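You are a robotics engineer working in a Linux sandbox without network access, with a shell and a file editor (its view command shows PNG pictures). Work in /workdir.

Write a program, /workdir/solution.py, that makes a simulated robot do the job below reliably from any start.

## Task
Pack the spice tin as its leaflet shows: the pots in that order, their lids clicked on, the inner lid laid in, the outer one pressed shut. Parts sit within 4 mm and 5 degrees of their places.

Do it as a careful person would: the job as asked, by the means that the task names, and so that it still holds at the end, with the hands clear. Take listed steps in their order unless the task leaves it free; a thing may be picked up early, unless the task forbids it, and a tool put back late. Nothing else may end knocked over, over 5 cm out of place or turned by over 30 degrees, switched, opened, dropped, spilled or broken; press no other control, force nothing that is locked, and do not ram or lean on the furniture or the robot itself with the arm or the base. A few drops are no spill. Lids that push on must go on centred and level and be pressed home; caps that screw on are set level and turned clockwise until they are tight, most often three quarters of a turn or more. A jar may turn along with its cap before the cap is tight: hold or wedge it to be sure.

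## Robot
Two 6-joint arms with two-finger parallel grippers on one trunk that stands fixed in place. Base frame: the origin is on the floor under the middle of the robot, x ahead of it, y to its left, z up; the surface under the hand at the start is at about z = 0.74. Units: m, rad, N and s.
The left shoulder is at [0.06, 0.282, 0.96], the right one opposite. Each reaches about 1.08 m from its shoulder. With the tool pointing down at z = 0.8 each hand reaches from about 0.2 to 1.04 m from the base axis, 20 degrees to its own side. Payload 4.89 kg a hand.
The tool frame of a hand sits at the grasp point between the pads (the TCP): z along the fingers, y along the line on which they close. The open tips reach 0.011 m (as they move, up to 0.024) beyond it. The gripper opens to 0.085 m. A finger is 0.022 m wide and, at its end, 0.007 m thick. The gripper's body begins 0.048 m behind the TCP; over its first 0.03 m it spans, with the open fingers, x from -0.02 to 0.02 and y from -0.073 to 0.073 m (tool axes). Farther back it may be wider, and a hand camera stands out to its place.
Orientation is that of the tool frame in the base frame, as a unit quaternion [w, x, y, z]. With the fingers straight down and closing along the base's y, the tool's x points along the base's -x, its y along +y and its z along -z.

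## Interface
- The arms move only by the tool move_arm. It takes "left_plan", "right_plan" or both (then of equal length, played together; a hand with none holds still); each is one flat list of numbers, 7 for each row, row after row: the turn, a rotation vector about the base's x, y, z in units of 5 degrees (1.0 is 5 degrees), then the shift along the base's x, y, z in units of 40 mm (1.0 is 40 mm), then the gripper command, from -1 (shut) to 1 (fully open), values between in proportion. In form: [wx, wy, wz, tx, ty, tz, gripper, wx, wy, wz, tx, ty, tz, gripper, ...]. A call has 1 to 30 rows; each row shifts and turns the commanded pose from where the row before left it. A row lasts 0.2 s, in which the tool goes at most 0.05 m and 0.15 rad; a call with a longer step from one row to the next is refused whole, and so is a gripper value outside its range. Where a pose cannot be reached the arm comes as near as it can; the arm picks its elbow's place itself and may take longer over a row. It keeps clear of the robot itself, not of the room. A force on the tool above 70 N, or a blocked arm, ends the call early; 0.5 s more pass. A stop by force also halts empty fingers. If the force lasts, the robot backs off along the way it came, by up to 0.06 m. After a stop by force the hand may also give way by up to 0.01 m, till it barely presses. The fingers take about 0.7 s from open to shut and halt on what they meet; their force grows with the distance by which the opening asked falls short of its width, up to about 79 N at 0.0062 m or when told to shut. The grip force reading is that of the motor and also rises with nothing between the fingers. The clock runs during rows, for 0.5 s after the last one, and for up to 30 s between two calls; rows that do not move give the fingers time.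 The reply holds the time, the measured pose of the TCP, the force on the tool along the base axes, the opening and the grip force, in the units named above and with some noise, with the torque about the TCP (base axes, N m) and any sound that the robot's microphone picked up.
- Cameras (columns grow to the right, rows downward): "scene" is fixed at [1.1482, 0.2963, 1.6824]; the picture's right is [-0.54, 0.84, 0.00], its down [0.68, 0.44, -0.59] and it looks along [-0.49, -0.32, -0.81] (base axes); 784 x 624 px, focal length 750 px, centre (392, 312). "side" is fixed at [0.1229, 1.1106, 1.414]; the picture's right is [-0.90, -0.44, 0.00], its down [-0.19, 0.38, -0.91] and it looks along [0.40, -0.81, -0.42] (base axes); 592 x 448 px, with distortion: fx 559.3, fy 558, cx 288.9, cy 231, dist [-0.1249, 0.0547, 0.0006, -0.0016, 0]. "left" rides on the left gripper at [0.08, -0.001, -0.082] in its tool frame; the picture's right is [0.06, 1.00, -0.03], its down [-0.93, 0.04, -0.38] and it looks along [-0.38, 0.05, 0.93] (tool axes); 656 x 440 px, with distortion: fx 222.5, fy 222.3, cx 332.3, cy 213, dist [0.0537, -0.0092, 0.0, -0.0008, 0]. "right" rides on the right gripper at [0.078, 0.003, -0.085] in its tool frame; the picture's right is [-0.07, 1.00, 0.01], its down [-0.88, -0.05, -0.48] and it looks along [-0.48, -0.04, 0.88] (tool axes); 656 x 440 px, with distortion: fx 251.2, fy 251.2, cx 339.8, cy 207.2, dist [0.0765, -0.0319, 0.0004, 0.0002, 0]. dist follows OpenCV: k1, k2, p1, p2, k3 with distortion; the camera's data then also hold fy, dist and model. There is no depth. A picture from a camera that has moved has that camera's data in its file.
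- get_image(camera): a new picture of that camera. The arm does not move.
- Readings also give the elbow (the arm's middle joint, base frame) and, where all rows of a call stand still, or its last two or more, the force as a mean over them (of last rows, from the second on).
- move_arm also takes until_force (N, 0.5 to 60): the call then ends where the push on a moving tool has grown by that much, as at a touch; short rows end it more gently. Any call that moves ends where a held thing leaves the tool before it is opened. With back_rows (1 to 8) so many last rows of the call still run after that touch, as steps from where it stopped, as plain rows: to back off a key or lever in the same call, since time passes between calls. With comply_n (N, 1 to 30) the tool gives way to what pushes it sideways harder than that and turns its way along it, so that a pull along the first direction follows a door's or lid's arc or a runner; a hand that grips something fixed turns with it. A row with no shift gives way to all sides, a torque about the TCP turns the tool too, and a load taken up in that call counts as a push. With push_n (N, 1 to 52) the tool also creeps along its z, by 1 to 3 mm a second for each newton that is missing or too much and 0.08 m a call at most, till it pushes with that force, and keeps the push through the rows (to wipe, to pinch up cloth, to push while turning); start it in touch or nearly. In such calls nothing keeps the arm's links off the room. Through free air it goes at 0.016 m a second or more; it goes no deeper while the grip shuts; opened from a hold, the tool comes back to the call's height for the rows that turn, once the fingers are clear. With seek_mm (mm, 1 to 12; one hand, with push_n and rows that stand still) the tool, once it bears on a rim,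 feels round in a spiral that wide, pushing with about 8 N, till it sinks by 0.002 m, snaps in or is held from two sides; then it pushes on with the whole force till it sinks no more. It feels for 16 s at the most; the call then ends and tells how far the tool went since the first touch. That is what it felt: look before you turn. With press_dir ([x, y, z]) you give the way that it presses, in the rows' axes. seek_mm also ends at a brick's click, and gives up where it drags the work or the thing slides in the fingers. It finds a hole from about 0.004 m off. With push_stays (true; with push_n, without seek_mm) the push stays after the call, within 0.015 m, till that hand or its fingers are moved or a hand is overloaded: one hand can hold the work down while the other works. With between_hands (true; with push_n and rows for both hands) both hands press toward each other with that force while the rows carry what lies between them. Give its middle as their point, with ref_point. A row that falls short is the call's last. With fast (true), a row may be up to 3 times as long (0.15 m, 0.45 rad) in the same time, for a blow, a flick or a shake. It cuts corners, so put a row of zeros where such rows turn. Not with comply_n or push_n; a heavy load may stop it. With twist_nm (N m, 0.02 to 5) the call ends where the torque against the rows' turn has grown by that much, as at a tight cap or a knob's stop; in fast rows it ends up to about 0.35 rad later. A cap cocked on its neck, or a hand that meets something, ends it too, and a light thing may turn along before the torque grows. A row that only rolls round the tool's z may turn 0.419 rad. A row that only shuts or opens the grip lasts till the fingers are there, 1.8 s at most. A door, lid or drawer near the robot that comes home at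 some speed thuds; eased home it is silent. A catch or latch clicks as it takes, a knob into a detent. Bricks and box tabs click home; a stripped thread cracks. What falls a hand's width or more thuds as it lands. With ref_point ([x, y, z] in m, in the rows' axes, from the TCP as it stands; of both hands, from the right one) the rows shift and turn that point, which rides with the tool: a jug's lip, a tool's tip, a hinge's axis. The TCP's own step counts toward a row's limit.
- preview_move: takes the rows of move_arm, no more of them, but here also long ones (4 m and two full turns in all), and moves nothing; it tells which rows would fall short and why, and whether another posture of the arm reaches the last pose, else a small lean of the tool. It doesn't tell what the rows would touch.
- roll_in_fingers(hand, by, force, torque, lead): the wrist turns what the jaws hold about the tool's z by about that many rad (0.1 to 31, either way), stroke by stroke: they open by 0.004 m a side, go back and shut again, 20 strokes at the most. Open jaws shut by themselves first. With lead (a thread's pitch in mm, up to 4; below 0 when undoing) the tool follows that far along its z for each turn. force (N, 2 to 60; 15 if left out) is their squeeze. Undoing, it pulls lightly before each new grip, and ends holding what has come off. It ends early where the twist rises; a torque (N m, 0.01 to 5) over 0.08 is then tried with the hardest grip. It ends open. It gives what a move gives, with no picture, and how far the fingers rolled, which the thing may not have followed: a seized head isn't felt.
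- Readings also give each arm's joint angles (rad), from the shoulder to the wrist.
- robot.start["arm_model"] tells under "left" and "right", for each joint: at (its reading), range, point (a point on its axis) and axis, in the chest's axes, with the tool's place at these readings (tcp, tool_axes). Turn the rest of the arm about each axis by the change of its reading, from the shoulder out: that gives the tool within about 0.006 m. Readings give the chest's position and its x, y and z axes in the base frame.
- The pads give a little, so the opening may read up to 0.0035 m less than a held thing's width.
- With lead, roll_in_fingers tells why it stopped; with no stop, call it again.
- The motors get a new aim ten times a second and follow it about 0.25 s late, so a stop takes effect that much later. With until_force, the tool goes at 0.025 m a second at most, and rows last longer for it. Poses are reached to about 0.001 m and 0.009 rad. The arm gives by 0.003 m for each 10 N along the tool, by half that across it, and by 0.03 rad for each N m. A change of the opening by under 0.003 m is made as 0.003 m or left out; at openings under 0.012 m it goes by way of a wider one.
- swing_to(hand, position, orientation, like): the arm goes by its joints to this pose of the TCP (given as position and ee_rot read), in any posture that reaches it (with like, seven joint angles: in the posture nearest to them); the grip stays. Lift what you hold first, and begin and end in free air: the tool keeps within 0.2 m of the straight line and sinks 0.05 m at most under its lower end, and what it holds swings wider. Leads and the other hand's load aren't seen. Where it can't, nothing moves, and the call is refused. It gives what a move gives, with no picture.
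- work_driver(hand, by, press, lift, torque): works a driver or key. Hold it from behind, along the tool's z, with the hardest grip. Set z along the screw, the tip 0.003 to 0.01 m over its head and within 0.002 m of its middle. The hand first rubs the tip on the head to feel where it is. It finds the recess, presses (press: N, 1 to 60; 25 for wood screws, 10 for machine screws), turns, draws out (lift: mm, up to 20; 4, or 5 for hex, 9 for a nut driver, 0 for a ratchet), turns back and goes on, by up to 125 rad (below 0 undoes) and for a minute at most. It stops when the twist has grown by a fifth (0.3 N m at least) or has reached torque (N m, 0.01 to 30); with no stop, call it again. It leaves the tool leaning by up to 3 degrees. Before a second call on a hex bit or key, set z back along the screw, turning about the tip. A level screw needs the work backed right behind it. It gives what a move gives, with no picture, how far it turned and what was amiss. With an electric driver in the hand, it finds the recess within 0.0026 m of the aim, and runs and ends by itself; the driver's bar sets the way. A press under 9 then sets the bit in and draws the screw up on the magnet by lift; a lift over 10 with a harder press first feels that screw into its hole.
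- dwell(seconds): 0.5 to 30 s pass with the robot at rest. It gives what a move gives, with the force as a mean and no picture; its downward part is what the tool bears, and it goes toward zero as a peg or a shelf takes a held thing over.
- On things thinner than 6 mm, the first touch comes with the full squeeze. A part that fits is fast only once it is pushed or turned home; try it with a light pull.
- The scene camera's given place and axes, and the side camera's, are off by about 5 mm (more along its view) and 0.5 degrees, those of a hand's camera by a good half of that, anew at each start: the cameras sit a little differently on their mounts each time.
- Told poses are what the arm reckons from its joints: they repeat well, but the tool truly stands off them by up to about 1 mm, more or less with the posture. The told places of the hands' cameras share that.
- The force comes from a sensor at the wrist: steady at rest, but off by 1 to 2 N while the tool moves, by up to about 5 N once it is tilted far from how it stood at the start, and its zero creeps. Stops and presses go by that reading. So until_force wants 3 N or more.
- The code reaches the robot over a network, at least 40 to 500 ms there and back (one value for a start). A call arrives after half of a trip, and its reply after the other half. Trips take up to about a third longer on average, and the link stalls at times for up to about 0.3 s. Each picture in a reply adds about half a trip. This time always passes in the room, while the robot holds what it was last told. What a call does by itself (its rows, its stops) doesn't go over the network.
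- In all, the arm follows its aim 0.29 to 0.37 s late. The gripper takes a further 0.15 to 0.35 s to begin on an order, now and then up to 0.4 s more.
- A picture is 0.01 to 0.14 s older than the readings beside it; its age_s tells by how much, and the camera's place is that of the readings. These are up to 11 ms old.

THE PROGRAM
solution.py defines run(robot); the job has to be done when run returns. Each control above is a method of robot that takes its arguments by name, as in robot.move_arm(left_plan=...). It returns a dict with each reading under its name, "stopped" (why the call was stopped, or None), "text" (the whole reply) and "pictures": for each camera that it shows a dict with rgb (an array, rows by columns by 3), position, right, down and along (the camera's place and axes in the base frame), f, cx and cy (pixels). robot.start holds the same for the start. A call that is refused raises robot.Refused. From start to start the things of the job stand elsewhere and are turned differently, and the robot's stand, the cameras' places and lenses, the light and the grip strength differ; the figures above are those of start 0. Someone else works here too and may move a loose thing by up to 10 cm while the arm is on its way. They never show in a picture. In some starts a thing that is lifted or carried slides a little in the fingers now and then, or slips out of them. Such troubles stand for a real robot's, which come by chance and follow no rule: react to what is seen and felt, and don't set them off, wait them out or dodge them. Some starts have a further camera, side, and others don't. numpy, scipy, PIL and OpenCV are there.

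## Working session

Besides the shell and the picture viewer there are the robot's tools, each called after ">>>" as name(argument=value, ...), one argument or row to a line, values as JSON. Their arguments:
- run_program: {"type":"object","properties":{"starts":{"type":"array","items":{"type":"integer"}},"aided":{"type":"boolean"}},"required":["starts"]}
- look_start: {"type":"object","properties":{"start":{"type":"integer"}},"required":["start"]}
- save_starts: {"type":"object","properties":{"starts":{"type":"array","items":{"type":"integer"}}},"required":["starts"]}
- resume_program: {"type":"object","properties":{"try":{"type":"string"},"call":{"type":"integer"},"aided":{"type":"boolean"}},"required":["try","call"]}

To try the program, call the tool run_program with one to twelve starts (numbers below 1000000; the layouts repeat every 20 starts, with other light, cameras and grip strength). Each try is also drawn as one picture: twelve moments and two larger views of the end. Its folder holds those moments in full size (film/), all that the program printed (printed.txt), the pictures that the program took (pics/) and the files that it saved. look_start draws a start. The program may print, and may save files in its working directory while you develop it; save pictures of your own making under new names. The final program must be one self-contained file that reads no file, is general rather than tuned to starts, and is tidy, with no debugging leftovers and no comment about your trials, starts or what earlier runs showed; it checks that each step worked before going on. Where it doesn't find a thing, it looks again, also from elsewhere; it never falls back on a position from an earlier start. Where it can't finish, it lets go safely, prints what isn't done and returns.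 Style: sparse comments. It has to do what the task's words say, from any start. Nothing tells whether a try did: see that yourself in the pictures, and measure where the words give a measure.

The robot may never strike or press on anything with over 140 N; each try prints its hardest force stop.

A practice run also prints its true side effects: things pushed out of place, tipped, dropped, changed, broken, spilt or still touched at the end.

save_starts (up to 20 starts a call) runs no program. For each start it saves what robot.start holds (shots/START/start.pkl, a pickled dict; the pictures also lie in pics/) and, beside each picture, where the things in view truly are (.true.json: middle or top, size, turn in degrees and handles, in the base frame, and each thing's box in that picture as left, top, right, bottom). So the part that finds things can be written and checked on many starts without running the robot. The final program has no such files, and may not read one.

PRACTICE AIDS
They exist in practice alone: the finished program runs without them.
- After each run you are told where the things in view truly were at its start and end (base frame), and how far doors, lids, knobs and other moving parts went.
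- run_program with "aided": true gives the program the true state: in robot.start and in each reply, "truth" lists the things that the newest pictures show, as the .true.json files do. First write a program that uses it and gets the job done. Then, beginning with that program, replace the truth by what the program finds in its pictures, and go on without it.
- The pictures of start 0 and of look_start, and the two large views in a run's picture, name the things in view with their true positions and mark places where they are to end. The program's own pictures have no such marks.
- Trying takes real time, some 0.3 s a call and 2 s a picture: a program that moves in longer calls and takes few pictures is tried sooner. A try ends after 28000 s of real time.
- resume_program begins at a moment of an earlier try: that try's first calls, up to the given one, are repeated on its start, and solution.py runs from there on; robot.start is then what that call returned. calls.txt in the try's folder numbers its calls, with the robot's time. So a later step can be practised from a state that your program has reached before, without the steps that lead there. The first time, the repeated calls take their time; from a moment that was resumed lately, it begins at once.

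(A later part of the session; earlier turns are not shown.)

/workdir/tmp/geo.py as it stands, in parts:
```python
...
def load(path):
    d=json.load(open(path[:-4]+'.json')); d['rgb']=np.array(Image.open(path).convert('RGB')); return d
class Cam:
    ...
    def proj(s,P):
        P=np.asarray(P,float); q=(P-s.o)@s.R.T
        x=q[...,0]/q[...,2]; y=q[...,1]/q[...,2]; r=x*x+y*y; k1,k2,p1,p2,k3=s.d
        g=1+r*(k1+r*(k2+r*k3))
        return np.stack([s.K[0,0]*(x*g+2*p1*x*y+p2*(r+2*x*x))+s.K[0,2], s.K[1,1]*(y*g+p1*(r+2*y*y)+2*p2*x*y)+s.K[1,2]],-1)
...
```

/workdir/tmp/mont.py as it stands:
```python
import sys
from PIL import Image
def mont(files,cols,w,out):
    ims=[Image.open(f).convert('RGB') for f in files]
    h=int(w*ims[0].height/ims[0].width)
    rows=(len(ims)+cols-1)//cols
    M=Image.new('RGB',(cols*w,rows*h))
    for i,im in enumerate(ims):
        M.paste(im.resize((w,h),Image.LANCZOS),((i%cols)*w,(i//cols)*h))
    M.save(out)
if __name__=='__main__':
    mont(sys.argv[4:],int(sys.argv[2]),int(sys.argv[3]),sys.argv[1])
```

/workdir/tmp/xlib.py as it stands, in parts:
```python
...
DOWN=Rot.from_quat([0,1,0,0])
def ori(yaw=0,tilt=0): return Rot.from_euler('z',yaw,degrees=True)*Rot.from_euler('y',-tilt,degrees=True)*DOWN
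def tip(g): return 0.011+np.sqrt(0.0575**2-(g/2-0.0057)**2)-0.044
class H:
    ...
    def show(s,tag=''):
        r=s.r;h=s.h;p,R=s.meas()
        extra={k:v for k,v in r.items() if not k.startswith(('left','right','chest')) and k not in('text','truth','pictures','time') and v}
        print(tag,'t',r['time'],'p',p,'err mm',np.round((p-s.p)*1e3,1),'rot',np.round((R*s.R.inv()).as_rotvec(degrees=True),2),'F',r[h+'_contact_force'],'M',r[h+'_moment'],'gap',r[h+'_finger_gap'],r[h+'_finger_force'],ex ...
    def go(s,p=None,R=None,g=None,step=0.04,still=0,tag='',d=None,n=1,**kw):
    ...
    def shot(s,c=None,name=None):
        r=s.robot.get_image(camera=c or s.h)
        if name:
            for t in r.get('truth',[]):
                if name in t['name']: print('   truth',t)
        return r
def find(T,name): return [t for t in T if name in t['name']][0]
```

>>> run_program(
  starts=[0],
  aided=true,
)

```text
start 0: the program ran to its end; ended at 54 s after 37 calls; force stops 0; side effects: the hand isn't clear of spice lentil; picture: runs/004_start0/film.png
truly, at the start (base frame, m): round steel spice tin middle [0.737, 0.034, 0.783], turned 80.0 degrees; orange lentil pot middle [0.58, 0.061, 0.766], turned 93.0 degrees; red chilli pot middle [0.589, -0.101, 0.766], turned 93.0 degrees; brown cumin pot middle [0.729, -0.122, 0.766], turned 93.0 degrees; green cardamom pot middle [0.546, -0.046, 0.766], turned -140.0 degrees; black mustard pot middle [0.562, 0.144, 0.766], turned 76.0 degrees; yellow turmeric pot middle [0.809, 0.166, 0.766], turned -51.0 degrees; white salt pot middle [0.723, 0.195, 0.766], turned 137.0 degrees; clear inner lid middle [0.725, 0.325, 0.757], turned -1.0 degrees; clear pot lid middle [0.806, -0.118, 0.759], turned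 1.0 degrees; clear pot lid middle [0.555, 0.238, 0.759], turned 150.0 degrees; clear pot lid middle [0.607, -0.187, 0.759], turned 18.0 degrees; clear pot lid middle [0.553, 0.301, 0.759], turned -48.0 degrees; clear pot lid middle [0.578, -0.273, 0.759], turned 1.0 degrees; clear pot lid middle [0.544, 0.363, 0.759], turned -101.0 degrees; clear pot lid middle [0.611, -0.355, 0.759], turned -169.0 degrees
truly, at the end (base frame, m): round steel spice tin middle [0.737, 0.034, 0.783], turned 80.0 degrees; orange lentil pot middle [0.582, 0.062, 0.766], turned 92.0 degrees; red chilli pot middle [0.589, -0.101, 0.766], turned 93.0 degrees; brown cumin pot middle [0.729, -0.122, 0.766], turned 93.0 degrees; green cardamom pot middle [0.546, -0.046, 0.766], turned -140.0 degrees; black mustard pot middle [0.562, 0.144, 0.766], turned 76.0 degrees; yellow turmeric pot middle [0.809, 0.166, 0.766], turned -51.0 degrees; white salt pot middle [0.723, 0.195, 0.766], turned 137.0 degrees; clear inner lid middle [0.725, 0.325, 0.757], turned -1.0 degrees; clear pot lid middle [0.806, -0.118, 0.759], turned 1.0 degrees; clear pot lid middle [0.555, 0.238, 0.759], turned 150.0 degrees; clear pot lid middle [0.607, -0.187, 0.759], turned 18.0 degrees; clear pot lid middle [0.553, 0.301, 0.759], turned -48.0 degrees; clear pot lid middle [0.578, -0.273, 0.759], turned 1.0 degrees; clear pot lid middle [0.544, 0.363, 0.759], turned -101.0 degrees; clear pot lid middle [0.611, -0.355, 0.759], turned -169.0 degrees
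s far along as the tool got", 'stopped in row 16 (right hand)': "the force on the tool changed by as much as was asked; the commanded pose now lies on the row's line, as far along as the tool got"}
dwell t 32.8 p [0.5799 0.0612 0.8008] err mm [0. 0. 0.] rot [0. 0. 0.] F [0.2, -1.3, 0.1] M [0.18, 0.02, 0.01] gap 0.0241 0.1 {}
back t 33.8 p [0.5801 0.0612 0.8028] err mm [0.2 0.  0. ] rot [0. 0. 0.] F [0.0, -1.9, 0.2] M [0.26, -0.01, -0.01] gap 0.0241 0.1 {}
dwell t 35.1 p [0.5801 0.0612 0.8027] err mm [ 0.2  0.  -0.1] rot [0. 0. 0.] F [-0.3, -1.5, 0.4] M [0.21, -0.05, -0.01] gap 0.0241 0.0 {}
   truth {'name': 'orange lentil pot', 'centre': [0.58, 0.061, 0.766], 'size': [0.052, 0.052, 0.033], 'yaw': 93.0, 'tilt': 0, 'foot_top_z': [0.749, 0.783]}
open 0.028 t 37.4 p [0.5801 0.0612 0.8027] err mm [ 0.2  0.  -0.1] rot [0. 0. 0.] F [0.0, -1.5, 0.0] M [0.22, 0.0, -0.02] gap 0.0281 0.0 {}
open 0.032 t 39.2 p [0.5801 0.0612 0.8026] err mm [ 0.2  0.  -0.2] rot [0. 0. 0.] F [0.0, -1.4, 0.2] M [0.2, -0.01, -0.02] gap 0.0318 0.1 {}
open 0.036 t 41.2 p [0.5801 0.0612 0.8026] err mm [ 0.2  0.  -0.2] rot [0. 0. 0.] F [0.3, -1.5, 0.1] M [0.22, 0.04, -0.01] gap 0.0366 0.1 {}
open 0.04 t 43.0 p [0.5802 0.0612 0.8025] err mm [ 0.3  0.  -0.3] rot [0. 0. 0.] F [0.3, -1.4, 0.1] M [0.2, 0.05, -0.01] gap 0.0411 0.1 {}
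   truth {'name': 'orange lentil pot', 'centre': [0.58, 0.061, 0.768], 'size': [0.052, 0.052, 0.033], 'yaw': 92.0, 'tilt': 0, 'foot_top_z': [0.751, 0.784]}
lift t 45.4 p [0.5799 0.0609 0.8124] err mm [ 0.  -0.3 -0.4] rot [0. 0. 0.] F [0.2, -0.5, -0.6] M [0.06, 0.04, -0.03] gap 0.0411 0.1 {}
dwell t 46.6 p [0.5799 0.0609 0.8122] err mm [ 0.  -0.3 -0.6] rot [0. 0. 0.] F [0.1, -0.7, -0.7] M [0.1, 0.01, -0.03] gap 0.0411 0.1 {}
   truth {'name': 'orange lentil pot', 'centre': [0.58, 0.061, 0.777], 'size': [0.052, 0.052, 0.033], 'yaw': 92.0, 'tilt': 0, 'foot_top_z': [0.761, 0.794]}
open more t 50.0 p [0.58   0.0609 0.8122] err mm [ 0.1 -0.3 -0.6] rot [0. 0. 0.] F [0.1, -0.4, -0.6] M [0.05, 0.01, -0.03] gap 0.0466 0.2 {}
   truth {'name': 'orange lentil pot', 'centre': [0.582, 0.062, 0.766], 'size': [0.052, 0.052, 0.033], 'yaw': 92.0, 'tilt': 0, 'foot_top_z': [0.749, 0.783]}
open more t 52.7 p [0.58   0.0609 0.8122] err mm [ 0.1 -0.3 -0.6] rot [0.   0.   0.11] F [0.1, -0.7, -0.4] M [0.09, 0.0, -0.02] gap 0.0536 0.0 {}
   truth {'name': 'orange lentil pot', 'centre': [0.582, 0.062, 0.766], 'size': [0.052, 0.052, 0.033], 'yaw': 92.0, 'tilt': 0, 'foot_top_z': [0.749, 0.783]}
```

```bash
cd /workdir; D=$(ls -d runs/* | tail -1); echo $D; cat $D/printed.txt | cut -c1-330; python3 tmp/mont.py tmp/m1.png 3 656 $(ls $D/pics/*.png | grep -v 000_ | tail -10 | head -9)
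```

```text
runs/004_start0
 t 2.5 p [0.45   0.4202 1.0996] err mm [ 0.   0.2 -0.4] rot [-0.11 -0.23  0.  ] F [0.2, -1.1, 0.7] M [0.17, 0.02, -0.01] gap 0.0851 0.0 {}
above t 5.5 p [0.5799 0.0618 0.8598] err mm [-0.1  0.8 -0.2] rot [-0.23  0.11  0.  ] F [0.3, -1.3, -0.1] M [0.19, 0.03, 0.0] gap 0.0851 0.0 {}
dwell t 6.8 p [0.5801 0.0613 0.8597] err mm [ 0.1  0.3 -0.3] rot [0. 0. 0.] F [0.5, -0.5, 0.9] M [0.08, 0.06, 0.01] gap 0.0851 0.0 {}
dwell t 8.5 p [0.5801 0.0613 0.8597] err mm [ 0.1  0.3 -0.3] rot [0. 0. 0.] F [0.6, -0.2, 0.8] M [0.03, 0.07, 0.0] gap 0.0851 0.0 {}
zero t 9.9 p [0.5801 0.0613 0.8597] err mm [ 0.1  0.3 -0.3] rot [0. 0. 0.] F [0.3, -0.7, 0.6] M [0.11, 0.03, 0.0] gap 0.0851 0.0 {}
dwell t 11.7 p [0.5801 0.0613 0.8597] err mm [ 0.1  0.3 -0.3] rot [0. 0. 0.] F [0.4, -0.8, 0.8] M [0.11, 0.04, 0.0] gap 0.0851 0.0 {}
   truth {'name': 'orange lentil pot', 'centre': [0.58, 0.061, 0.766], 'size': [0.052, 0.052, 0.033], 'yaw': 93.0, 'tilt': 0, 'foot_top_z': [0.749, 0.783]}
beside t 13.8 p [0.61  0.003 0.8  ] err mm [0. 0. 0.] rot [0.   0.23 0.11] F [1.1, -0.5, 0.2] M [0.06, 0.15, -0.01] gap 0.0118 0.0 {}
touch mat t 17.8 p [0.6105 0.0032 0.7738] err mm [ 0.5  0.2 13.8] rot [0.   0.23 0.  ] F [0.7, -1.5, 0.2] M [0.21, 0.11, -0.01] gap 0.0118 0.0 {'stopped': "stopped in row 16 (right hand): the force on the tool changed by as much as was asked; the commanded pose now lies on the row's line, as far along as the tool got", 'stopped 
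dwell t 19.0 p [0.6106 0.0032 0.7738] err mm [0.1 0.  0. ] rot [0. 0. 0.] F [0.8, -1.2, 0.0] M [0.17, 0.11, 0.0] gap 0.0118 0.0 {}
zero t 20.4 p [0.6106 0.0032 0.7738] err mm [0.1 0.  0. ] rot [0. 0. 0.] F [0.8, -1.4, 0.1] M [0.2, 0.11, -0.01] gap 0.0118 0.1 {}
up t 21.6 p [0.6101 0.0031 0.8337] err mm [-0.4 -0.1 -0.1] rot [0. 0. 0.] F [0.4, 0.2, 0.0] M [-0.03, 0.05, -0.01] gap 0.0118 0.0 {}
dwell t 22.9 p [0.6101 0.0032 0.8336] err mm [-0.4  0.  -0.2] rot [0. 0. 0.] F [0.3, 0.3, -0.1] M [-0.04, 0.04, -0.01] gap 0.0118 0.0 {}
over t 24.5 p [0.5798 0.0613 0.8132] err mm [-0.2  0.3  0.2] rot [0.   0.   0.11] F [0.7, -0.8, 0.0] M [0.12, 0.08, 0.0] gap 0.0241 0.1 {}
viewer t 27.7 p [0.5796 0.1899 0.8599] err mm [-0.4 -1.1 -0.1] rot [0.09 0.29 0.18] F [0.1, -0.4, 1.4] M [0.12, -0.01, -0.03] gap 0.0851 0.0 {}
touch spice t 31.6 p [0.5799 0.0612 0.8008] err mm [-0.1  0.2 17.8] rot [0. 0. 0.] F [0.1, -1.4, 0.4] M [0.17, 0.0, 0.0] gap 0.0241 0.0 {'stopped': "stopped in row 16 (right hand): the force on the tool changed by as much as was asked; the commanded pose now lies on the row's line, as far along as the tool got", 'stopped in row 
dwell t 32.8 p [0.5799 0.0612 0.8008] err mm [0. 0. 0.] rot [0. 0. 0.] F [0.2, -1.3, 0.1] M [0.18, 0.02, 0.01] gap 0.0241 0.1 {}
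back t 33.8 p [0.5801 0.0612 0.8028] err mm [0.2 0.  0. ] rot [0. 0. 0.] F [0.0, -1.9, 0.2] M [0.26, -0.01, -0.01] gap 0.0241 0.1 {}
dwell t 35.1 p [0.5801 0.0612 0.8027] err mm [ 0.2  0.  -0.1] rot [0. 0. 0.] F [-0.3, -1.5, 0.4] M [0.21, -0.05, -0.01] gap 0.0241 0.0 {}
   truth {'name': 'orange lentil pot', 'centre': [0.58, 0.061, 0.766], 'size': [0.052, 0.052, 0.033], 'yaw': 93.0, 'tilt': 0, 'foot_top_z': [0.749, 0.783]}
open 0.028 t 37.4 p [0.5801 0.0612 0.8027] err mm [ 0.2  0.  -0.1] rot [0. 0. 0.] F [0.0, -1.5, 0.0] M [0.22, 0.0, -0.02] gap 0.0281 0.0 {}
open 0.032 t 39.2 p [0.5801 0.0612 0.8026] err mm [ 0.2  0.  -0.2] rot [0. 0. 0.] F [0.0, -1.4, 0.2] M [0.2, -0.01, -0.02] gap 0.0318 0.1 {}
open 0.036 t 41.2 p [0.5801 0.0612 0.8026] err mm [ 0.2  0.  -0.2] rot [0. 0. 0.] F [0.3, -1.5, 0.1] M [0.22, 0.04, -0.01] gap 0.0366 0.1 {}
open 0.04 t 43.0 p [0.5802 0.0612 0.8025] err mm [ 0.3  0.  -0.3] rot [0. 0. 0.] F [0.3, -1.4, 0.1] M [0.2, 0.05, -0.01] gap 0.0411 0.1 {}
   truth {'name': 'orange lentil pot', 'centre': [0.58, 0.061, 0.768], 'size': [0.052, 0.052, 0.033], 'yaw': 92.0, 'tilt': 0, 'foot_top_z': [0.751, 0.784]}
lift t 45.4 p [0.5799 0.0609 0.8124] err mm [ 0.  -0.3 -0.4] rot [0. 0. 0.] F [0.2, -0.5, -0.6] M [0.06, 0.04, -0.03] gap 0.0411 0.1 {}
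dwell t 46.6 p [0.5799 0.0609 0.8122] err mm [ 0.  -0.3 -0.6] rot [0. 0. 0.] F [0.1, -0.7, -0.7] M [0.1, 0.01, -0.03] gap 0.0411 0.1 {}
   truth {'name': 'orange lentil pot', 'centre': [0.58, 0.061, 0.777], 'size': [0.052, 0.052, 0.033], 'yaw': 92.0, 'tilt': 0, 'foot_top_z': [0.761, 0.794]}
open more t 50.0 p [0.58   0.0609 0.8122] err mm [ 0.1 -0.3 -0.6] rot [0. 0. 0.] F [0.1, -0.4, -0.6] M [0.05, 0.01, -0.03] gap 0.0466 0.2 {}
   truth {'name': 'orange lentil pot', 'centre': [0.582, 0.062, 0.766], 'size': [0.052, 0.052, 0.033], 'yaw': 92.0, 'tilt': 0, 'foot_top_z': [0.749, 0.783]}
open more t 52.7 p [0.58   0.0609 0.8122] err mm [ 0.1 -0.3 -0.6] rot [0.   0.   0.11] F [0.1, -0.7, -0.4] M [0.09, 0.0, -0.02] gap 0.0536 0.0 {}
   truth {'name': 'orange lentil pot', 'centre': [0.582, 0.062, 0.766], 'size': [0.052, 0.052, 0.033], 'yaw': 92.0, 'tilt': 0, 'foot_top_z': [0.749, 0.783]}
```

View /workdir/tmp/m1.png

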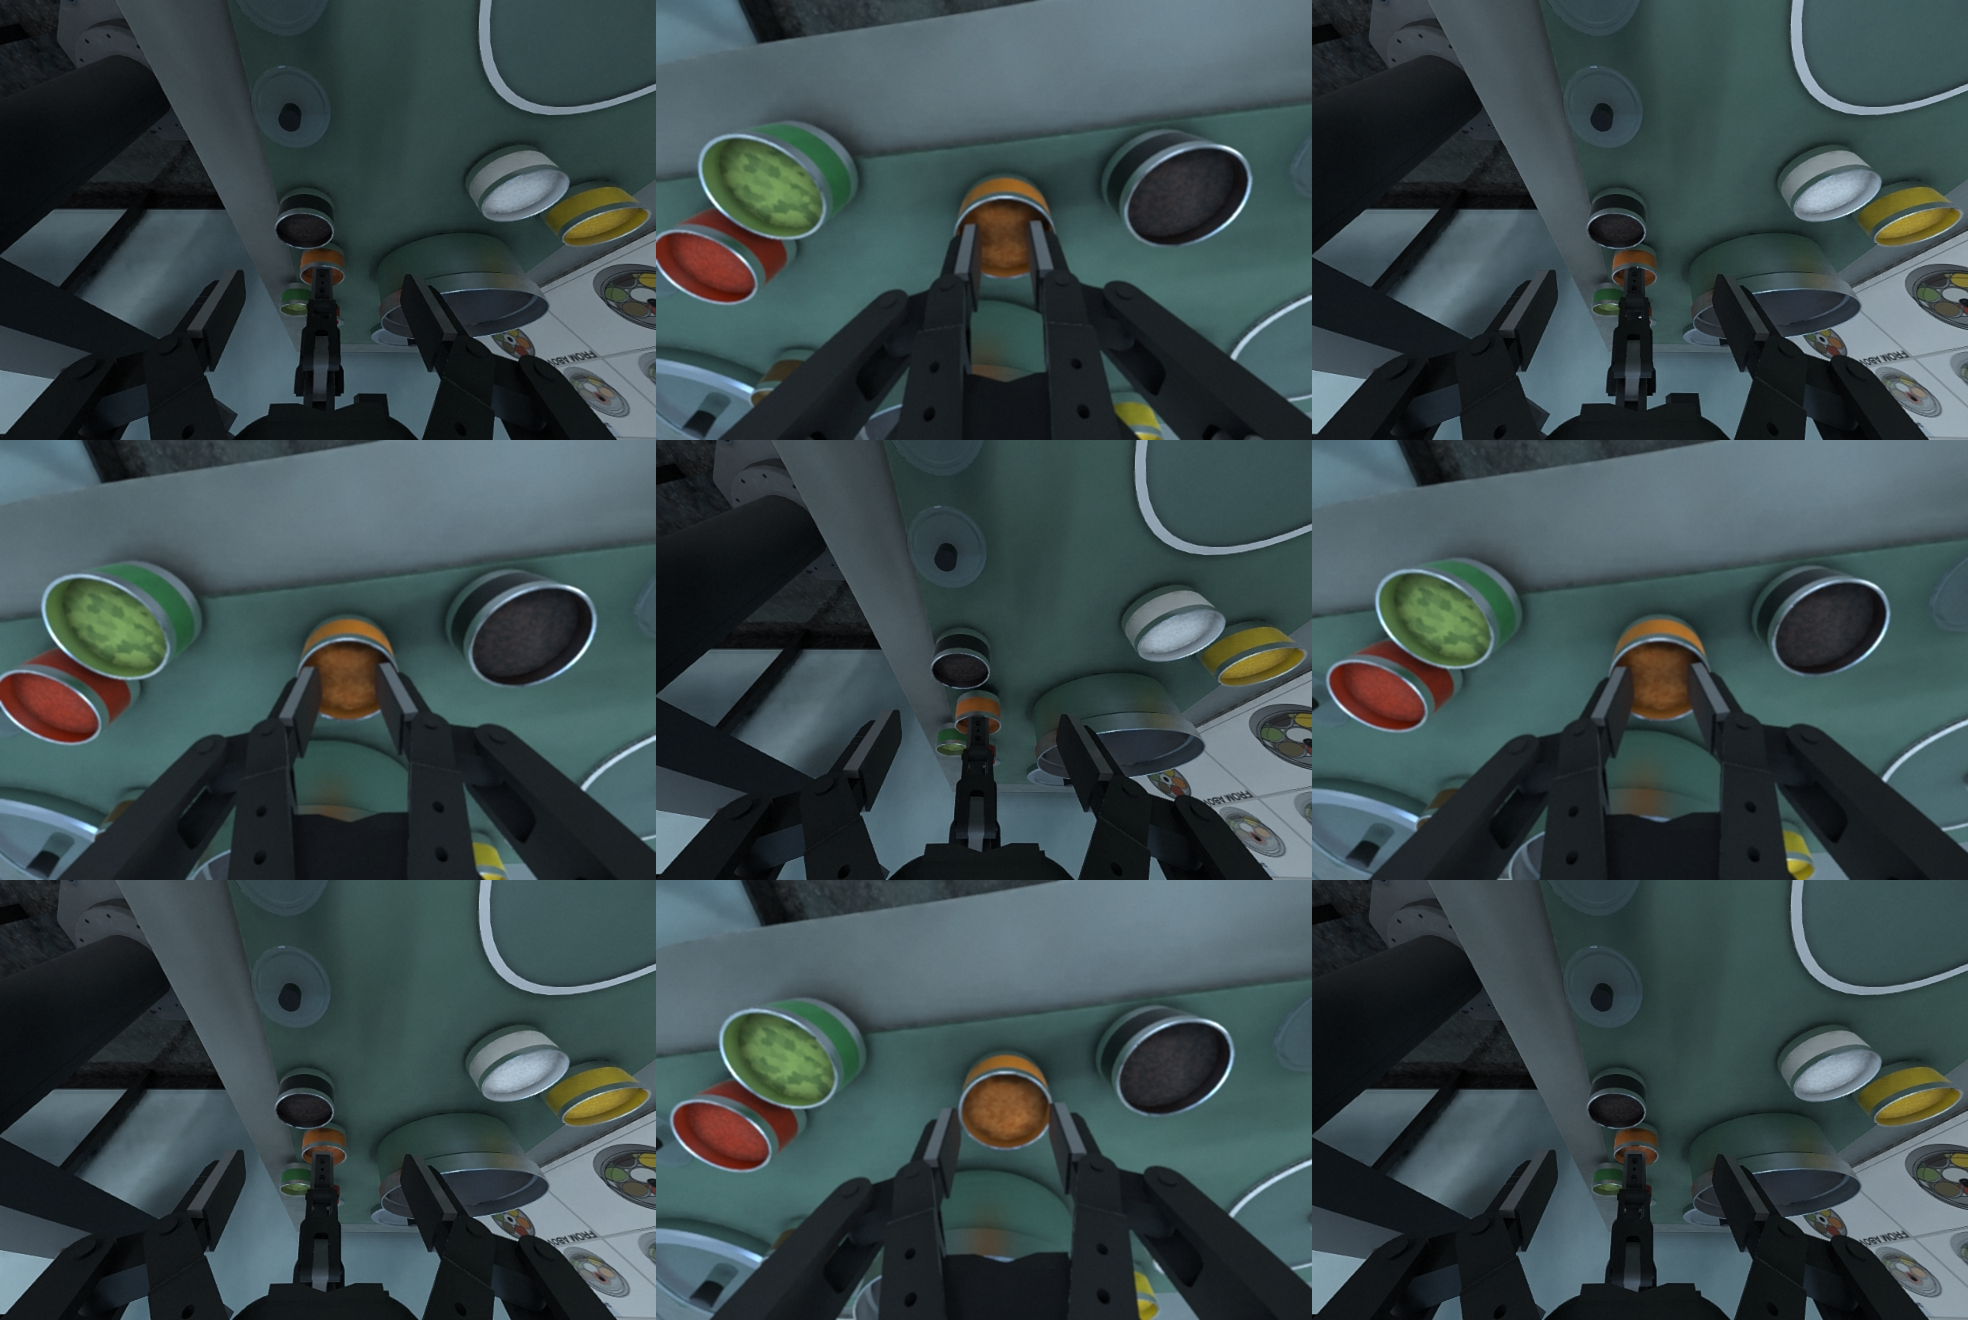

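```bash
cd /workdir; cat > tmp/rect.py <<'E'
import sys; sys.path.insert(0,'/workdir/tmp')
from geo import *
def rect(c,xy,z,half,res):
    a=np.arange(-half,half,res)
    X,Y=np.meshgrid(xy[0]-a,xy[1]-a,indexing='ij')
    uv=c.proj(np.stack([X,Y,np.full_like(X,z)],-1)).astype(np.float32)
    return cv2.remap(c.rgb,uv[...,0],uv[...,1],cv2.INTER_CUBIC)
E
python3 - <<'E'
import sys; sys.path.insert(0,'/workdir/tmp')
from rect import *
c=Cam(load('runs/003_start0/pics/010_right.png'))
print(c.o)
im=rect(c,[0.737,0.034],0.751,0.15,0.0003)
for r in range(70,140,10): 
    cv2.line(im,(int(500+r/0.3),495),(int(500+r/0.3),505),(255,0,0));cv2.line(im,(int(500-r/0.3),495),(int(500-r/0.3),505),(255,0,0))
c=Cam(load('runs/003_start0/pics/017_right.png'))
b=cv2.resize(c.rgb[120:270,100:400],None,fx=3.3334,fy=3.3334,interpolation=cv2.INTER_CUBIC)[:500,:1000]
c=Cam(load('runs/003_start0/pics/022_right.png'))
d=cv2.resize(c.rgb[0:300,0:600],None,fx=1.6667,fy=1.6667,interpolation=cv2.INTER_CUBIC)[:500,:1000]
e=np.clip(np.vstack([b,d])*2.0,0,255).astype(np.uint8)
Image.fromarray(np.hstack([im[:1000],e])).save('tmp/a.png')
E
```

```text
[0.6985 0.0372 0.9551]
```

View /workdir/tmp/a.png

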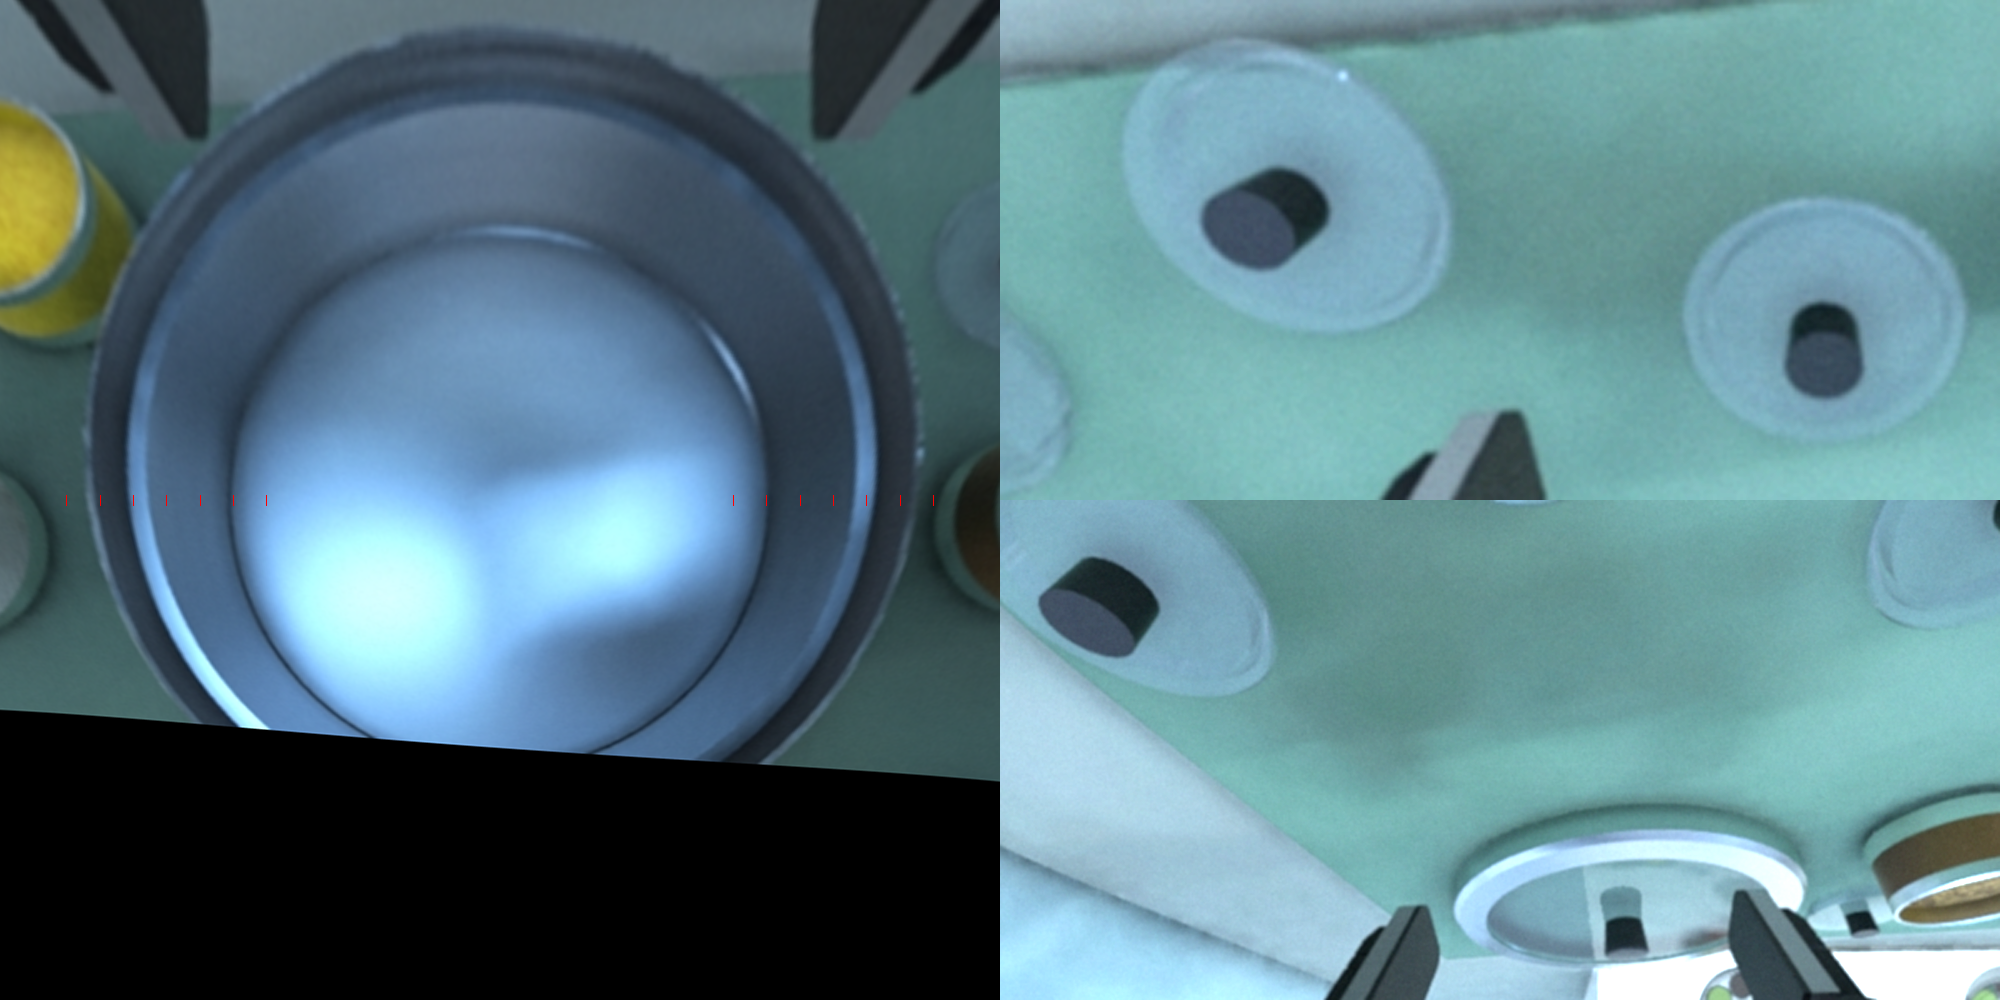

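```bash
cd /workdir; ls runs; sed -i "s/and k not in('text','truth','pictures','time') and v}/and k not in('text','truth','pictures','time') and not k.startswith('stopped in') and v}/; s/r\[h+'_finger_force'\],extra)/r[h+'_finger_force'],str(extra)[:170] if extra else '')/" tmp/xlib.py
cat tmp/xlib.py - > solution.py <<'E'
def run(robot):
    L=H(robot,'left');R=H(robot,'right')
    T=robot.start['truth']
    R.go([0.45,-0.42,1.1],DOWN)
    tin=np.array(find(T,'tin')['centre']); z0=0.7493; ph=0.0334; rim=0.817
    names=['brown','red','orange','yellow','black','green','white']
    for i,nm in enumerate(names):
        t=find(T,nm); c=np.array(t['centre'])
        yaw={'brown':0,'red':45,'orange':0,'yellow':60,'black':0,'green':0,'white':0}[nm]
        L.go([c[0],c[1],0.88],ori(yaw),g=0.066,tag=nm)
        t=find(L.shot()['truth'],nm); c=np.array(t['centre'])
        depth=0.005
        L.go([c[0],c[1],z0+ph-depth+tip(0.052)],step=0.02,tag='down')
        L.go(g=0.049,still=2,tag='grip')
        L.go([c[0],c[1],0.88],step=0.02,tag='lift')
        a=np.radians(-60+60*i); rr=0.053 if i<6 else 0
        yaw=(np.degrees(a)+90)%180-90
        L.go([tin[0]+rr*np.cos(a),tin[1]+rr*np.sin(a),0.88],ori(yaw),tag='over')
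        L.shot(name=nm)
        L.go(d=[0,0,z0+0.001+2*ph+0.004-depth+tip(0.052)-0.88],step=0.01,tag='lower')
        L.go(d=[0,0,-ph-0.008],step=0.002,until_force=4,tag='insert')
        L.shot(name=nm)
        L.go(g=0.057,still=2,tag='release')
        L.go([L.p[0],L.p[1],0.88],step=0.02,tag='up')
    L.go([tin[0]+0.05,tin[1],0.88],DOWN,g=0.085)
    L.shot(name=' ')
E
```

```text
002_start1
003_start0
004_start0
```

>>> run_program(
  starts=[0],
  aided=true,
)

```text
start 0: the program ran to its end; ended at 152 s after 87 calls; force stops 0; side effects: none; picture: runs/005_start0/film.png
truly, at the start (base frame, m): round steel spice tin middle [0.737, 0.034, 0.783], turned 80.0 degrees; orange lentil pot middle [0.58, 0.061, 0.766], turned 93.0 degrees; red chilli pot middle [0.589, -0.101, 0.766], turned 93.0 degrees; brown cumin pot middle [0.729, -0.122, 0.766], turned 93.0 degrees; green cardamom pot middle [0.546, -0.046, 0.766], turned -140.0 degrees; black mustard pot middle [0.562, 0.144, 0.766], turned 76.0 degrees; yellow turmeric pot middle [0.809, 0.166, 0.766], turned -51.0 degrees; white salt pot middle [0.723, 0.195, 0.766], turned 137.0 degrees; clear inner lid middle [0.725, 0.325, 0.757], turned -1.0 degrees; clear pot lid middle [0.806, -0.118, 0.759], turned 1.0 degrees; clear pot lid middle [0.555, 0.238, 0.759], turned 150.0 degrees; clear pot lid middle [0.607, -0.187, 0.759], turned 18.0 degrees; clear pot lid middle [0.553, 0.301, 0.759], turned -48.0 degrees; clear pot lid middle [0.578, -0.273, 0.759], turned 1.0 degrees; clear pot lid middle [0.544, 0.363, 0.759], turned -101.0 degrees; clear pot lid middle [0.611, -0.355, 0.759], turned -169.0 degrees
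truly, at the end (base frame, m): round steel spice tin middle [0.737, 0.034, 0.783], turned 80.0 degrees; orange lentil pot middle [0.763, 0.081, 0.77], turned 154.0 degrees; red chilli pot middle [0.79, 0.033, 0.77], turned 47.0 degrees; brown cumin pot middle [0.764, -0.012, 0.77], turned 33.0 degrees; green cardamom pot middle [0.712, -0.012, 0.77], turned -79.0 degrees; black mustard pot middle [0.684, 0.034, 0.77], turned 75.0 degrees; yellow turmeric pot middle [0.71, 0.081, 0.77], turned -170.0 degrees; white salt pot middle [0.738, 0.035, 0.77], turned 76.0 degrees; clear inner lid middle [0.725, 0.325, 0.757], turned -1.0 degrees; clear pot lid middle [0.806, -0.118, 0.759], turned 1.0 degrees; clear pot lid middle [0.555, 0.238, 0.759], turned 150.0 degrees; clear pot lid middle [0.607, -0.187, 0.759], turned 18.0 degrees; clear pot lid middle [0.553, 0.301, 0.759], turned -48.0 degrees; clear pot lid middle [0.578, -0.273, 0.759], turned 1.0 degrees; clear pot lid middle [0.544, 0.363, 0.759], turned -101.0 degrees; clear pot lid middle [0.611, -0.355, 0.759], turned -169.0 degrees
s so far': 1}
   truth {'name': 'round steel spice tin', 'centre': [0.737, 0.034, 0.783], 'size': [0.172, 0.172, 0.068], 'yaw': 80.0, 'tilt': 0, 'foot_top_z': [0.749, 0.817]}
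   truth {'name': 'orange lentil pot', 'centre': [0.763, 0.081, 0.77], 'size': [0.052, 0.052, 0.033], 'yaw': 154.0, 'tilt': 0, 'foot_top_z': [0.753, 0.787]}
   truth {'name': 'red chilli pot', 'centre': [0.79, 0.033, 0.77], 'size': [0.052, 0.052, 0.033], 'yaw': 47.0, 'tilt': 0, 'foot_top_z': [0.753, 0.787]}
   truth {'name': 'brown cumin pot', 'centre': [0.764, -0.012, 0.77], 'size': [0.052, 0.052, 0.033], 'yaw': 33.0, 'tilt': 0, 'foot_top_z': [0.753, 0.787]}
   truth {'name': 'green cardamom pot', 'centre': [0.712, -0.012, 0.77], 'size': [0.052, 0.052, 0.033], 'yaw': -79.0, 'tilt': 0, 'foot_top_z': [0.753, 0.787]}
   truth {'name': 'black mustard pot', 'centre': [0.684, 0.034, 0.77], 'size': [0.052, 0.052, 0.033], 'yaw': 75.0, 'tilt': 0, 'foot_top_z': [0.753, 0.787]}
   truth {'name': 'yellow turmeric pot', 'centre': [0.71, 0.081, 0.77], 'size': [0.052, 0.052, 0.033], 'yaw': -170.0, 'tilt': 0, 'foot_top_z': [0.753, 0.787]}
   truth {'name': 'white salt pot', 'centre': [0.738, 0.035, 0.77], 'size': [0.052, 0.052, 0.033], 'yaw': 76.0, 'tilt': 0, 'foot_top_z': [0.753, 0.787]}
   truth {'name': 'clear inner lid', 'centre': [0.725, 0.325, 0.757], 'size': [0.164, 0.164, 0.015], 'yaw': -1.0, 'tilt': 0, 'foot_top_z': [0.749, 0.764]}
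   truth {'name': 'clear pot lid', 'centre': [0.806, -0.118, 0.759], 'size': [0.051, 0.051, 0.019], 'yaw': 1.0, 'tilt': 0, 'foot_top_z': [0.749, 0.769]}
   truth {'name': 'clear pot lid', 'centre': [0.555, 0.238, 0.759], 'size': [0.051, 0.051, 0.019], 'yaw': 150.0, 'tilt': 0, 'foot_top_z': [0.749, 0.769]}
   truth {'name': 'clear pot lid', 'centre': [0.607, -0.187, 0.759], 'size': [0.051, 0.051, 0.019], 'yaw': 18.0, 'tilt': 0, 'foot_top_z': [0.749, 0.769]}
   truth {'name': 'clear pot lid', 'centre': [0.553, 0.301, 0.759], 'size': [0.051, 0.051, 0.019], 'yaw': -48.0, 'tilt': 0, 'foot_top_z': [0.749, 0.769]}
   truth {'name': 'clear pot lid', 'centre': [0.578, -0.273, 0.759], 'size': [0.051, 0.051, 0.019], 'yaw': 1.0, 'tilt': 0, 'foot_top_z': [0.749, 0.769]}
   truth {'name': 'clear pot lid', 'centre': [0.544, 0.363, 0.759], 'size': [0.051, 0.051, 0.019], 'yaw': -101.0, 'tilt': 0, 'foot_top_z': [0.749, 0.769]}
   truth {'name': 'clear pot lid', 'centre': [0.611, -0.355, 0.759], 'size': [0.051, 0.051, 0.019], 'yaw': -169.0, 'tilt': 0, 'foot_top_z': [0.749, 0.769]}
```

```bash
cd /workdir; D=$(ls -d runs/* | tail -1); echo $D; grep -E "^(grip|lift|insert|lower|release)|truth" $D/printed.txt | grep -v "pot lid" | sed "s/'size': [^]]*\],//; s/stopped in row//; s/ rot \[[^]]*\]//; s/ M \[[^]]*\]//" | cut -c1-170; python3 tmp/mont.py tmp/m1.png 4 480 $(ls $D/pics/*.png | grep -v 000_ | awk 'NR%3==0 || NR==22')
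```

```text
runs/005_start0
grip t 9.1 p [ 0.729  -0.1232  0.7988] err mm [ 0.  -1.2  0.3] F [0.7, -0.5, 0.1] gap 0.0514 20.1 {'stops so far': 1}
lift t 10.9 p [ 0.729  -0.1224  0.8802] err mm [ 0.  -0.4  0.2] F [0.7, -0.4, -1.0] gap 0.0514 20.3 {'stops so far': 1}
   truth {'name': 'brown cumin pot', 'centre': [0.764, -0.011, 0.847],  'yaw': 33.0, 'tilt': 0, 'foot_top_z': [0.831, 0.864]}
lower t 15.6 p [ 0.7632 -0.0118  0.837 ] err mm [-0.3  0.1  0.1] F [0.6, -1.1, -0.3] gap 0.0514 20.1 {'stops so far': 1}
insert t 20.2 p [ 0.7636 -0.0118  0.8024] err mm [0.1 0.1 6.9] F [-0.2, -1.3, 0.2] gap 0.0514 20.8 {'stopped': " 20 (left hand): the force on the tool changed by as much 
   truth {'name': 'brown cumin pot', 'centre': [0.764, -0.011, 0.77],  'yaw': 33.0, 'tilt': 0, 'foot_top_z': [0.753, 0.787]}
release t 22.6 p [ 0.7634 -0.0126  0.8024] err mm [-0.2 -0.8  0. ] F [0.0, -0.9, 0.1] gap 0.057 0.1 {'stops so far': 1}
grip t 32.0 p [ 0.5878 -0.1016  0.7981] err mm [-1.2 -0.6 -0.4] F [-0.1, -0.8, -0.1] gap 0.0507 21.5 {'stops so far': 1}
lift t 33.8 p [ 0.5883 -0.1015  0.8797] err mm [-0.7 -0.5 -0.3] F [0.3, -0.7, -0.6] gap 0.0507 21.4 {'stops so far': 1}
   truth {'name': 'red chilli pot', 'centre': [0.791, 0.035, 0.848],  'yaw': 48.0, 'tilt': 0, 'foot_top_z': [0.831, 0.865]}
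lower t 38.3 p [0.7893 0.0335 0.837 ] err mm [-0.7 -0.5  0.1] F [0.2, -0.8, -0.3] gap 0.0507 21.3 {'stops so far': 1}
insert t 42.5 p [0.7899 0.0337 0.8077] err mm [-0.1 -0.3 12.2] F [0.5, -0.8, 0.7] gap 0.0507 21.3 {'stopped': " 17 (left hand): the force on the tool changed by as much a
   truth {'name': 'red chilli pot', 'centre': [0.791, 0.034, 0.776],  'yaw': 48.0, 'tilt': 0, 'foot_top_z': [0.759, 0.792]}
release t 44.7 p [0.7889 0.0333 0.8079] err mm [-1.  -0.4  0.2] F [0.6, -0.2, 0.1] gap 0.057 0.1 {'stops so far': 1}
grip t 52.4 p [0.5787 0.0605 0.7992] err mm [-1.3 -0.5  0.7] F [0.6, -0.8, 0.1] gap 0.0514 15.6 {'stops so far': 1}
lift t 54.2 p [0.579  0.0602 0.8803] err mm [-1.  -0.8  0.3] F [0.8, -0.7, -0.5] gap 0.0514 16.2 {'stops so far': 1}
   truth {'name': 'orange lentil pot', 'centre': [0.764, 0.081, 0.847],  'yaw': 153.0, 'tilt': 0, 'foot_top_z': [0.83, 0.864]}
lower t 58.8 p [0.7623 0.0796 0.8377] err mm [-1.2 -0.3  0.8] F [0.7, -0.7, 0.5] gap 0.0514 15.9 {'stops so far': 1}
insert t 63.1 p [0.7631 0.0798 0.8076] err mm [-0.4 -0.1 12.1] F [0.8, -1.3, 1.1] gap 0.0514 16.3 {'stopped': " 18 (left hand): the force on the tool changed by as much a
   truth {'name': 'orange lentil pot', 'centre': [0.764, 0.081, 0.775],  'yaw': 153.0, 'tilt': 0, 'foot_top_z': [0.758, 0.791]}
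release t 65.3 p [0.7619 0.0795 0.8076] err mm [-1.2 -0.3  0. ] F [1.1, -0.6, -0.2] gap 0.057 0.0 {'stops so far': 1}
grip t 72.4 p [0.8089 0.1654 0.7984] err mm [-0.1 -0.6 -0.1] F [0.4, -0.7, 0.8] gap 0.0511 12.6 {'stops so far': 1}
lift t 74.2 p [0.8086 0.1654 0.8799] err mm [-0.4 -0.6 -0.1] F [0.8, -0.5, -0.3] gap 0.0511 12.8 {'stops so far': 1}
   truth {'name': 'yellow turmeric pot', 'centre': [0.71, 0.081, 0.848],  'yaw': -171.0, 'tilt': 0, 'foot_top_z': [0.831, 0.865]}
lower t 80.2 p [0.7092 0.0804 0.8364] err mm [-1.3  0.5 -0.5] F [-0.3, -1.1, 0.0] gap 0.0511 12.4 {'stops so far': 1}
insert t 84.5 p [0.7097 0.0806 0.8075] err mm [-0.8  0.7 12. ] F [0.2, -1.3, 0.5] gap 0.0511 12.3 {'stopped': " 17 (left hand): the force on the tool changed by as much a
   truth {'name': 'yellow turmeric pot', 'centre': [0.71, 0.082, 0.775],  'yaw': -171.0, 'tilt': 0, 'foot_top_z': [0.758, 0.792]}
release t 86.6 p [0.709  0.0803 0.8074] err mm [-0.7 -0.3 -0.1] F [0.9, -0.1, -0.1] gap 0.0577 0.0 {'stops so far': 1}
grip t 94.7 p [0.5618 0.1429 0.798 ] err mm [-0.2 -1.1 -0.5] F [0.4, 0.3, 0.1] gap 0.05 4.3 {'stops so far': 1}
lift t 96.5 p [0.5615 0.1438 0.8793] err mm [-0.5 -0.2 -0.7] F [0.2, -1.2, -1.1] gap 0.05 3.5 {'stops so far': 1}
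   truth {'name': 'black mustard pot', 'centre': [0.683, 0.034, 0.848],  'yaw': 75.0, 'tilt': 0, 'foot_top_z': [0.831, 0.864]}
lower t 100.5 p [0.683  0.0337 0.836 ] err mm [-1.  -0.3 -0.9] F [0.2, -0.2, 0.3] gap 0.05 3.4 {'stops so far': 1}
insert t 104.5 p [0.6831 0.0334 0.8079] err mm [-0.9 -0.6 12.4] F [0.8, -0.9, 1.1] gap 0.05 4.0 {'stopped': " 17 (left hand): the force on the tool changed by as much as 
   truth {'name': 'black mustard pot', 'centre': [0.684, 0.034, 0.776],  'yaw': 75.0, 'tilt': 0, 'foot_top_z': [0.759, 0.793]}
release t 106.7 p [0.6831 0.0337 0.8079] err mm [0.  0.3 0. ] F [0.5, -0.9, 0.5] gap 0.057 0.0 {'stops so far': 1}
grip t 113.9 p [ 0.5463 -0.0461  0.7985] err mm [ 0.3 -0.1  0. ] F [0.4, 0.2, 0.3] gap 0.0511 21.2 {'stops so far': 1}
lift t 115.7 p [ 0.5468 -0.0461  0.88  ] err mm [ 0.8 -0.1  0. ] F [0.5, -0.8, -0.4] gap 0.0511 21.2 {'stops so far': 1}
   truth {'name': 'green cardamom pot', 'centre': [0.712, -0.011, 0.847],  'yaw': -80.0, 'tilt': 0, 'foot_top_z': [0.83, 0.864]}
lower t 120.3 p [ 0.7109 -0.0118  0.8369] err mm [0.4 0.1 0. ] F [-0.1, -1.3, 0.0] gap 0.0511 20.8 {'stops so far': 1}
insert t 124.5 p [ 0.7114 -0.0114  0.8077] err mm [ 0.9  0.5 12.2] F [0.1, -0.8, 0.8] gap 0.0511 20.4 {'stopped': " 17 (left hand): the force on the tool changed by as mu
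   truth {'name': 'green cardamom pot', 'centre': [0.712, -0.011, 0.775],  'yaw': -80.0, 'tilt': 0, 'foot_top_z': [0.758, 0.792]}
release t 126.7 p [ 0.7103 -0.0115  0.8078] err mm [-1.1 -0.1  0.1] F [0.7, -0.8, 0.1] gap 0.0573 0.0 {'stops so far': 1}
grip t 134.7 p [0.7225 0.1951 0.7983] err mm [-0.5  0.1 -0.2] F [1.2, 0.3, 0.0] gap 0.0503 7.3 {'stops so far': 1}
lift t 136.5 p [0.7222 0.195  0.8795] err mm [-0.8  0.  -0.5] F [0.2, -0.9, -1.0] gap 0.0503 6.9 {'stops so far': 1}
   truth {'name': 'white salt pot', 'centre': [0.737, 0.035, 0.848],  'yaw': 76.0, 'tilt': 0, 'foot_top_z': [0.831, 0.865]}
lower t 141.3 p [0.7359 0.034  0.8369] err mm [-1.1  0.   0. ] F [1.3, -0.5, 0.8] gap 0.0503 7.0 {'stops so far': 1}
insert t 145.5 p [0.7366 0.0346 0.8076] err mm [-0.4  0.6 12.1] F [-0.1, -0.3, 0.5] gap 0.0503 7.4 {'stopped': " 18 (left hand): the force on the tool changed by as much 
   truth {'name': 'white salt pot', 'centre': [0.737, 0.036, 0.776],  'yaw': 76.0, 'tilt': 0, 'foot_top_z': [0.759, 0.793]}
release t 147.7 p [0.7365 0.0338 0.8081] err mm [-0.1 -0.8  0.5] F [0.4, 0.0, 0.3] gap 0.0573 0.1 {'stops so far': 1}
   truth {'name': 'round steel spice tin', 'centre': [0.737, 0.034, 0.783],  'yaw': 80.0, 'tilt': 0, 'foot_top_z': [0.749, 0.817]}
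   truth {'name': 'orange lentil pot', 'centre': [0.763, 0.081, 0.77],  'yaw': 154.0, 'tilt': 0, 'foot_top_z': [0.753, 0.787]}
   truth {'name': 'red chilli pot', 'centre': [0.79, 0.033, 0.77],  'yaw': 47.0, 'tilt': 0, 'foot_top_z': [0.753, 0.787]}
   truth {'name': 'brown cumin pot', 'centre': [0.764, -0.012, 0.77],  'yaw': 33.0, 'tilt': 0, 'foot_top_z': [0.753, 0.787]}
   truth {'name': 'green cardamom pot', 'centre': [0.712, -0.012, 0.77],  'yaw': -79.0, 'tilt': 0, 'foot_top_z': [0.753, 0.787]}
   truth {'name': 'black mustard pot', 'centre': [0.684, 0.034, 0.77],  'yaw': 75.0, 'tilt': 0, 'foot_top_z': [0.753, 0.787]}
   truth {'name': 'yellow turmeric pot', 'centre': [0.71, 0.081, 0.77],  'yaw': -170.0, 'tilt': 0, 'foot_top_z': [0.753, 0.787]}
   truth {'name': 'white salt pot', 'centre': [0.738, 0.035, 0.77],  'yaw': 76.0, 'tilt': 0, 'foot_top_z': [0.753, 0.787]}
   truth {'name': 'clear inner lid', 'centre': [0.725, 0.325, 0.757],  'yaw': -1.0, 'tilt': 0, 'foot_top_z': [0.749, 0.764]}
```

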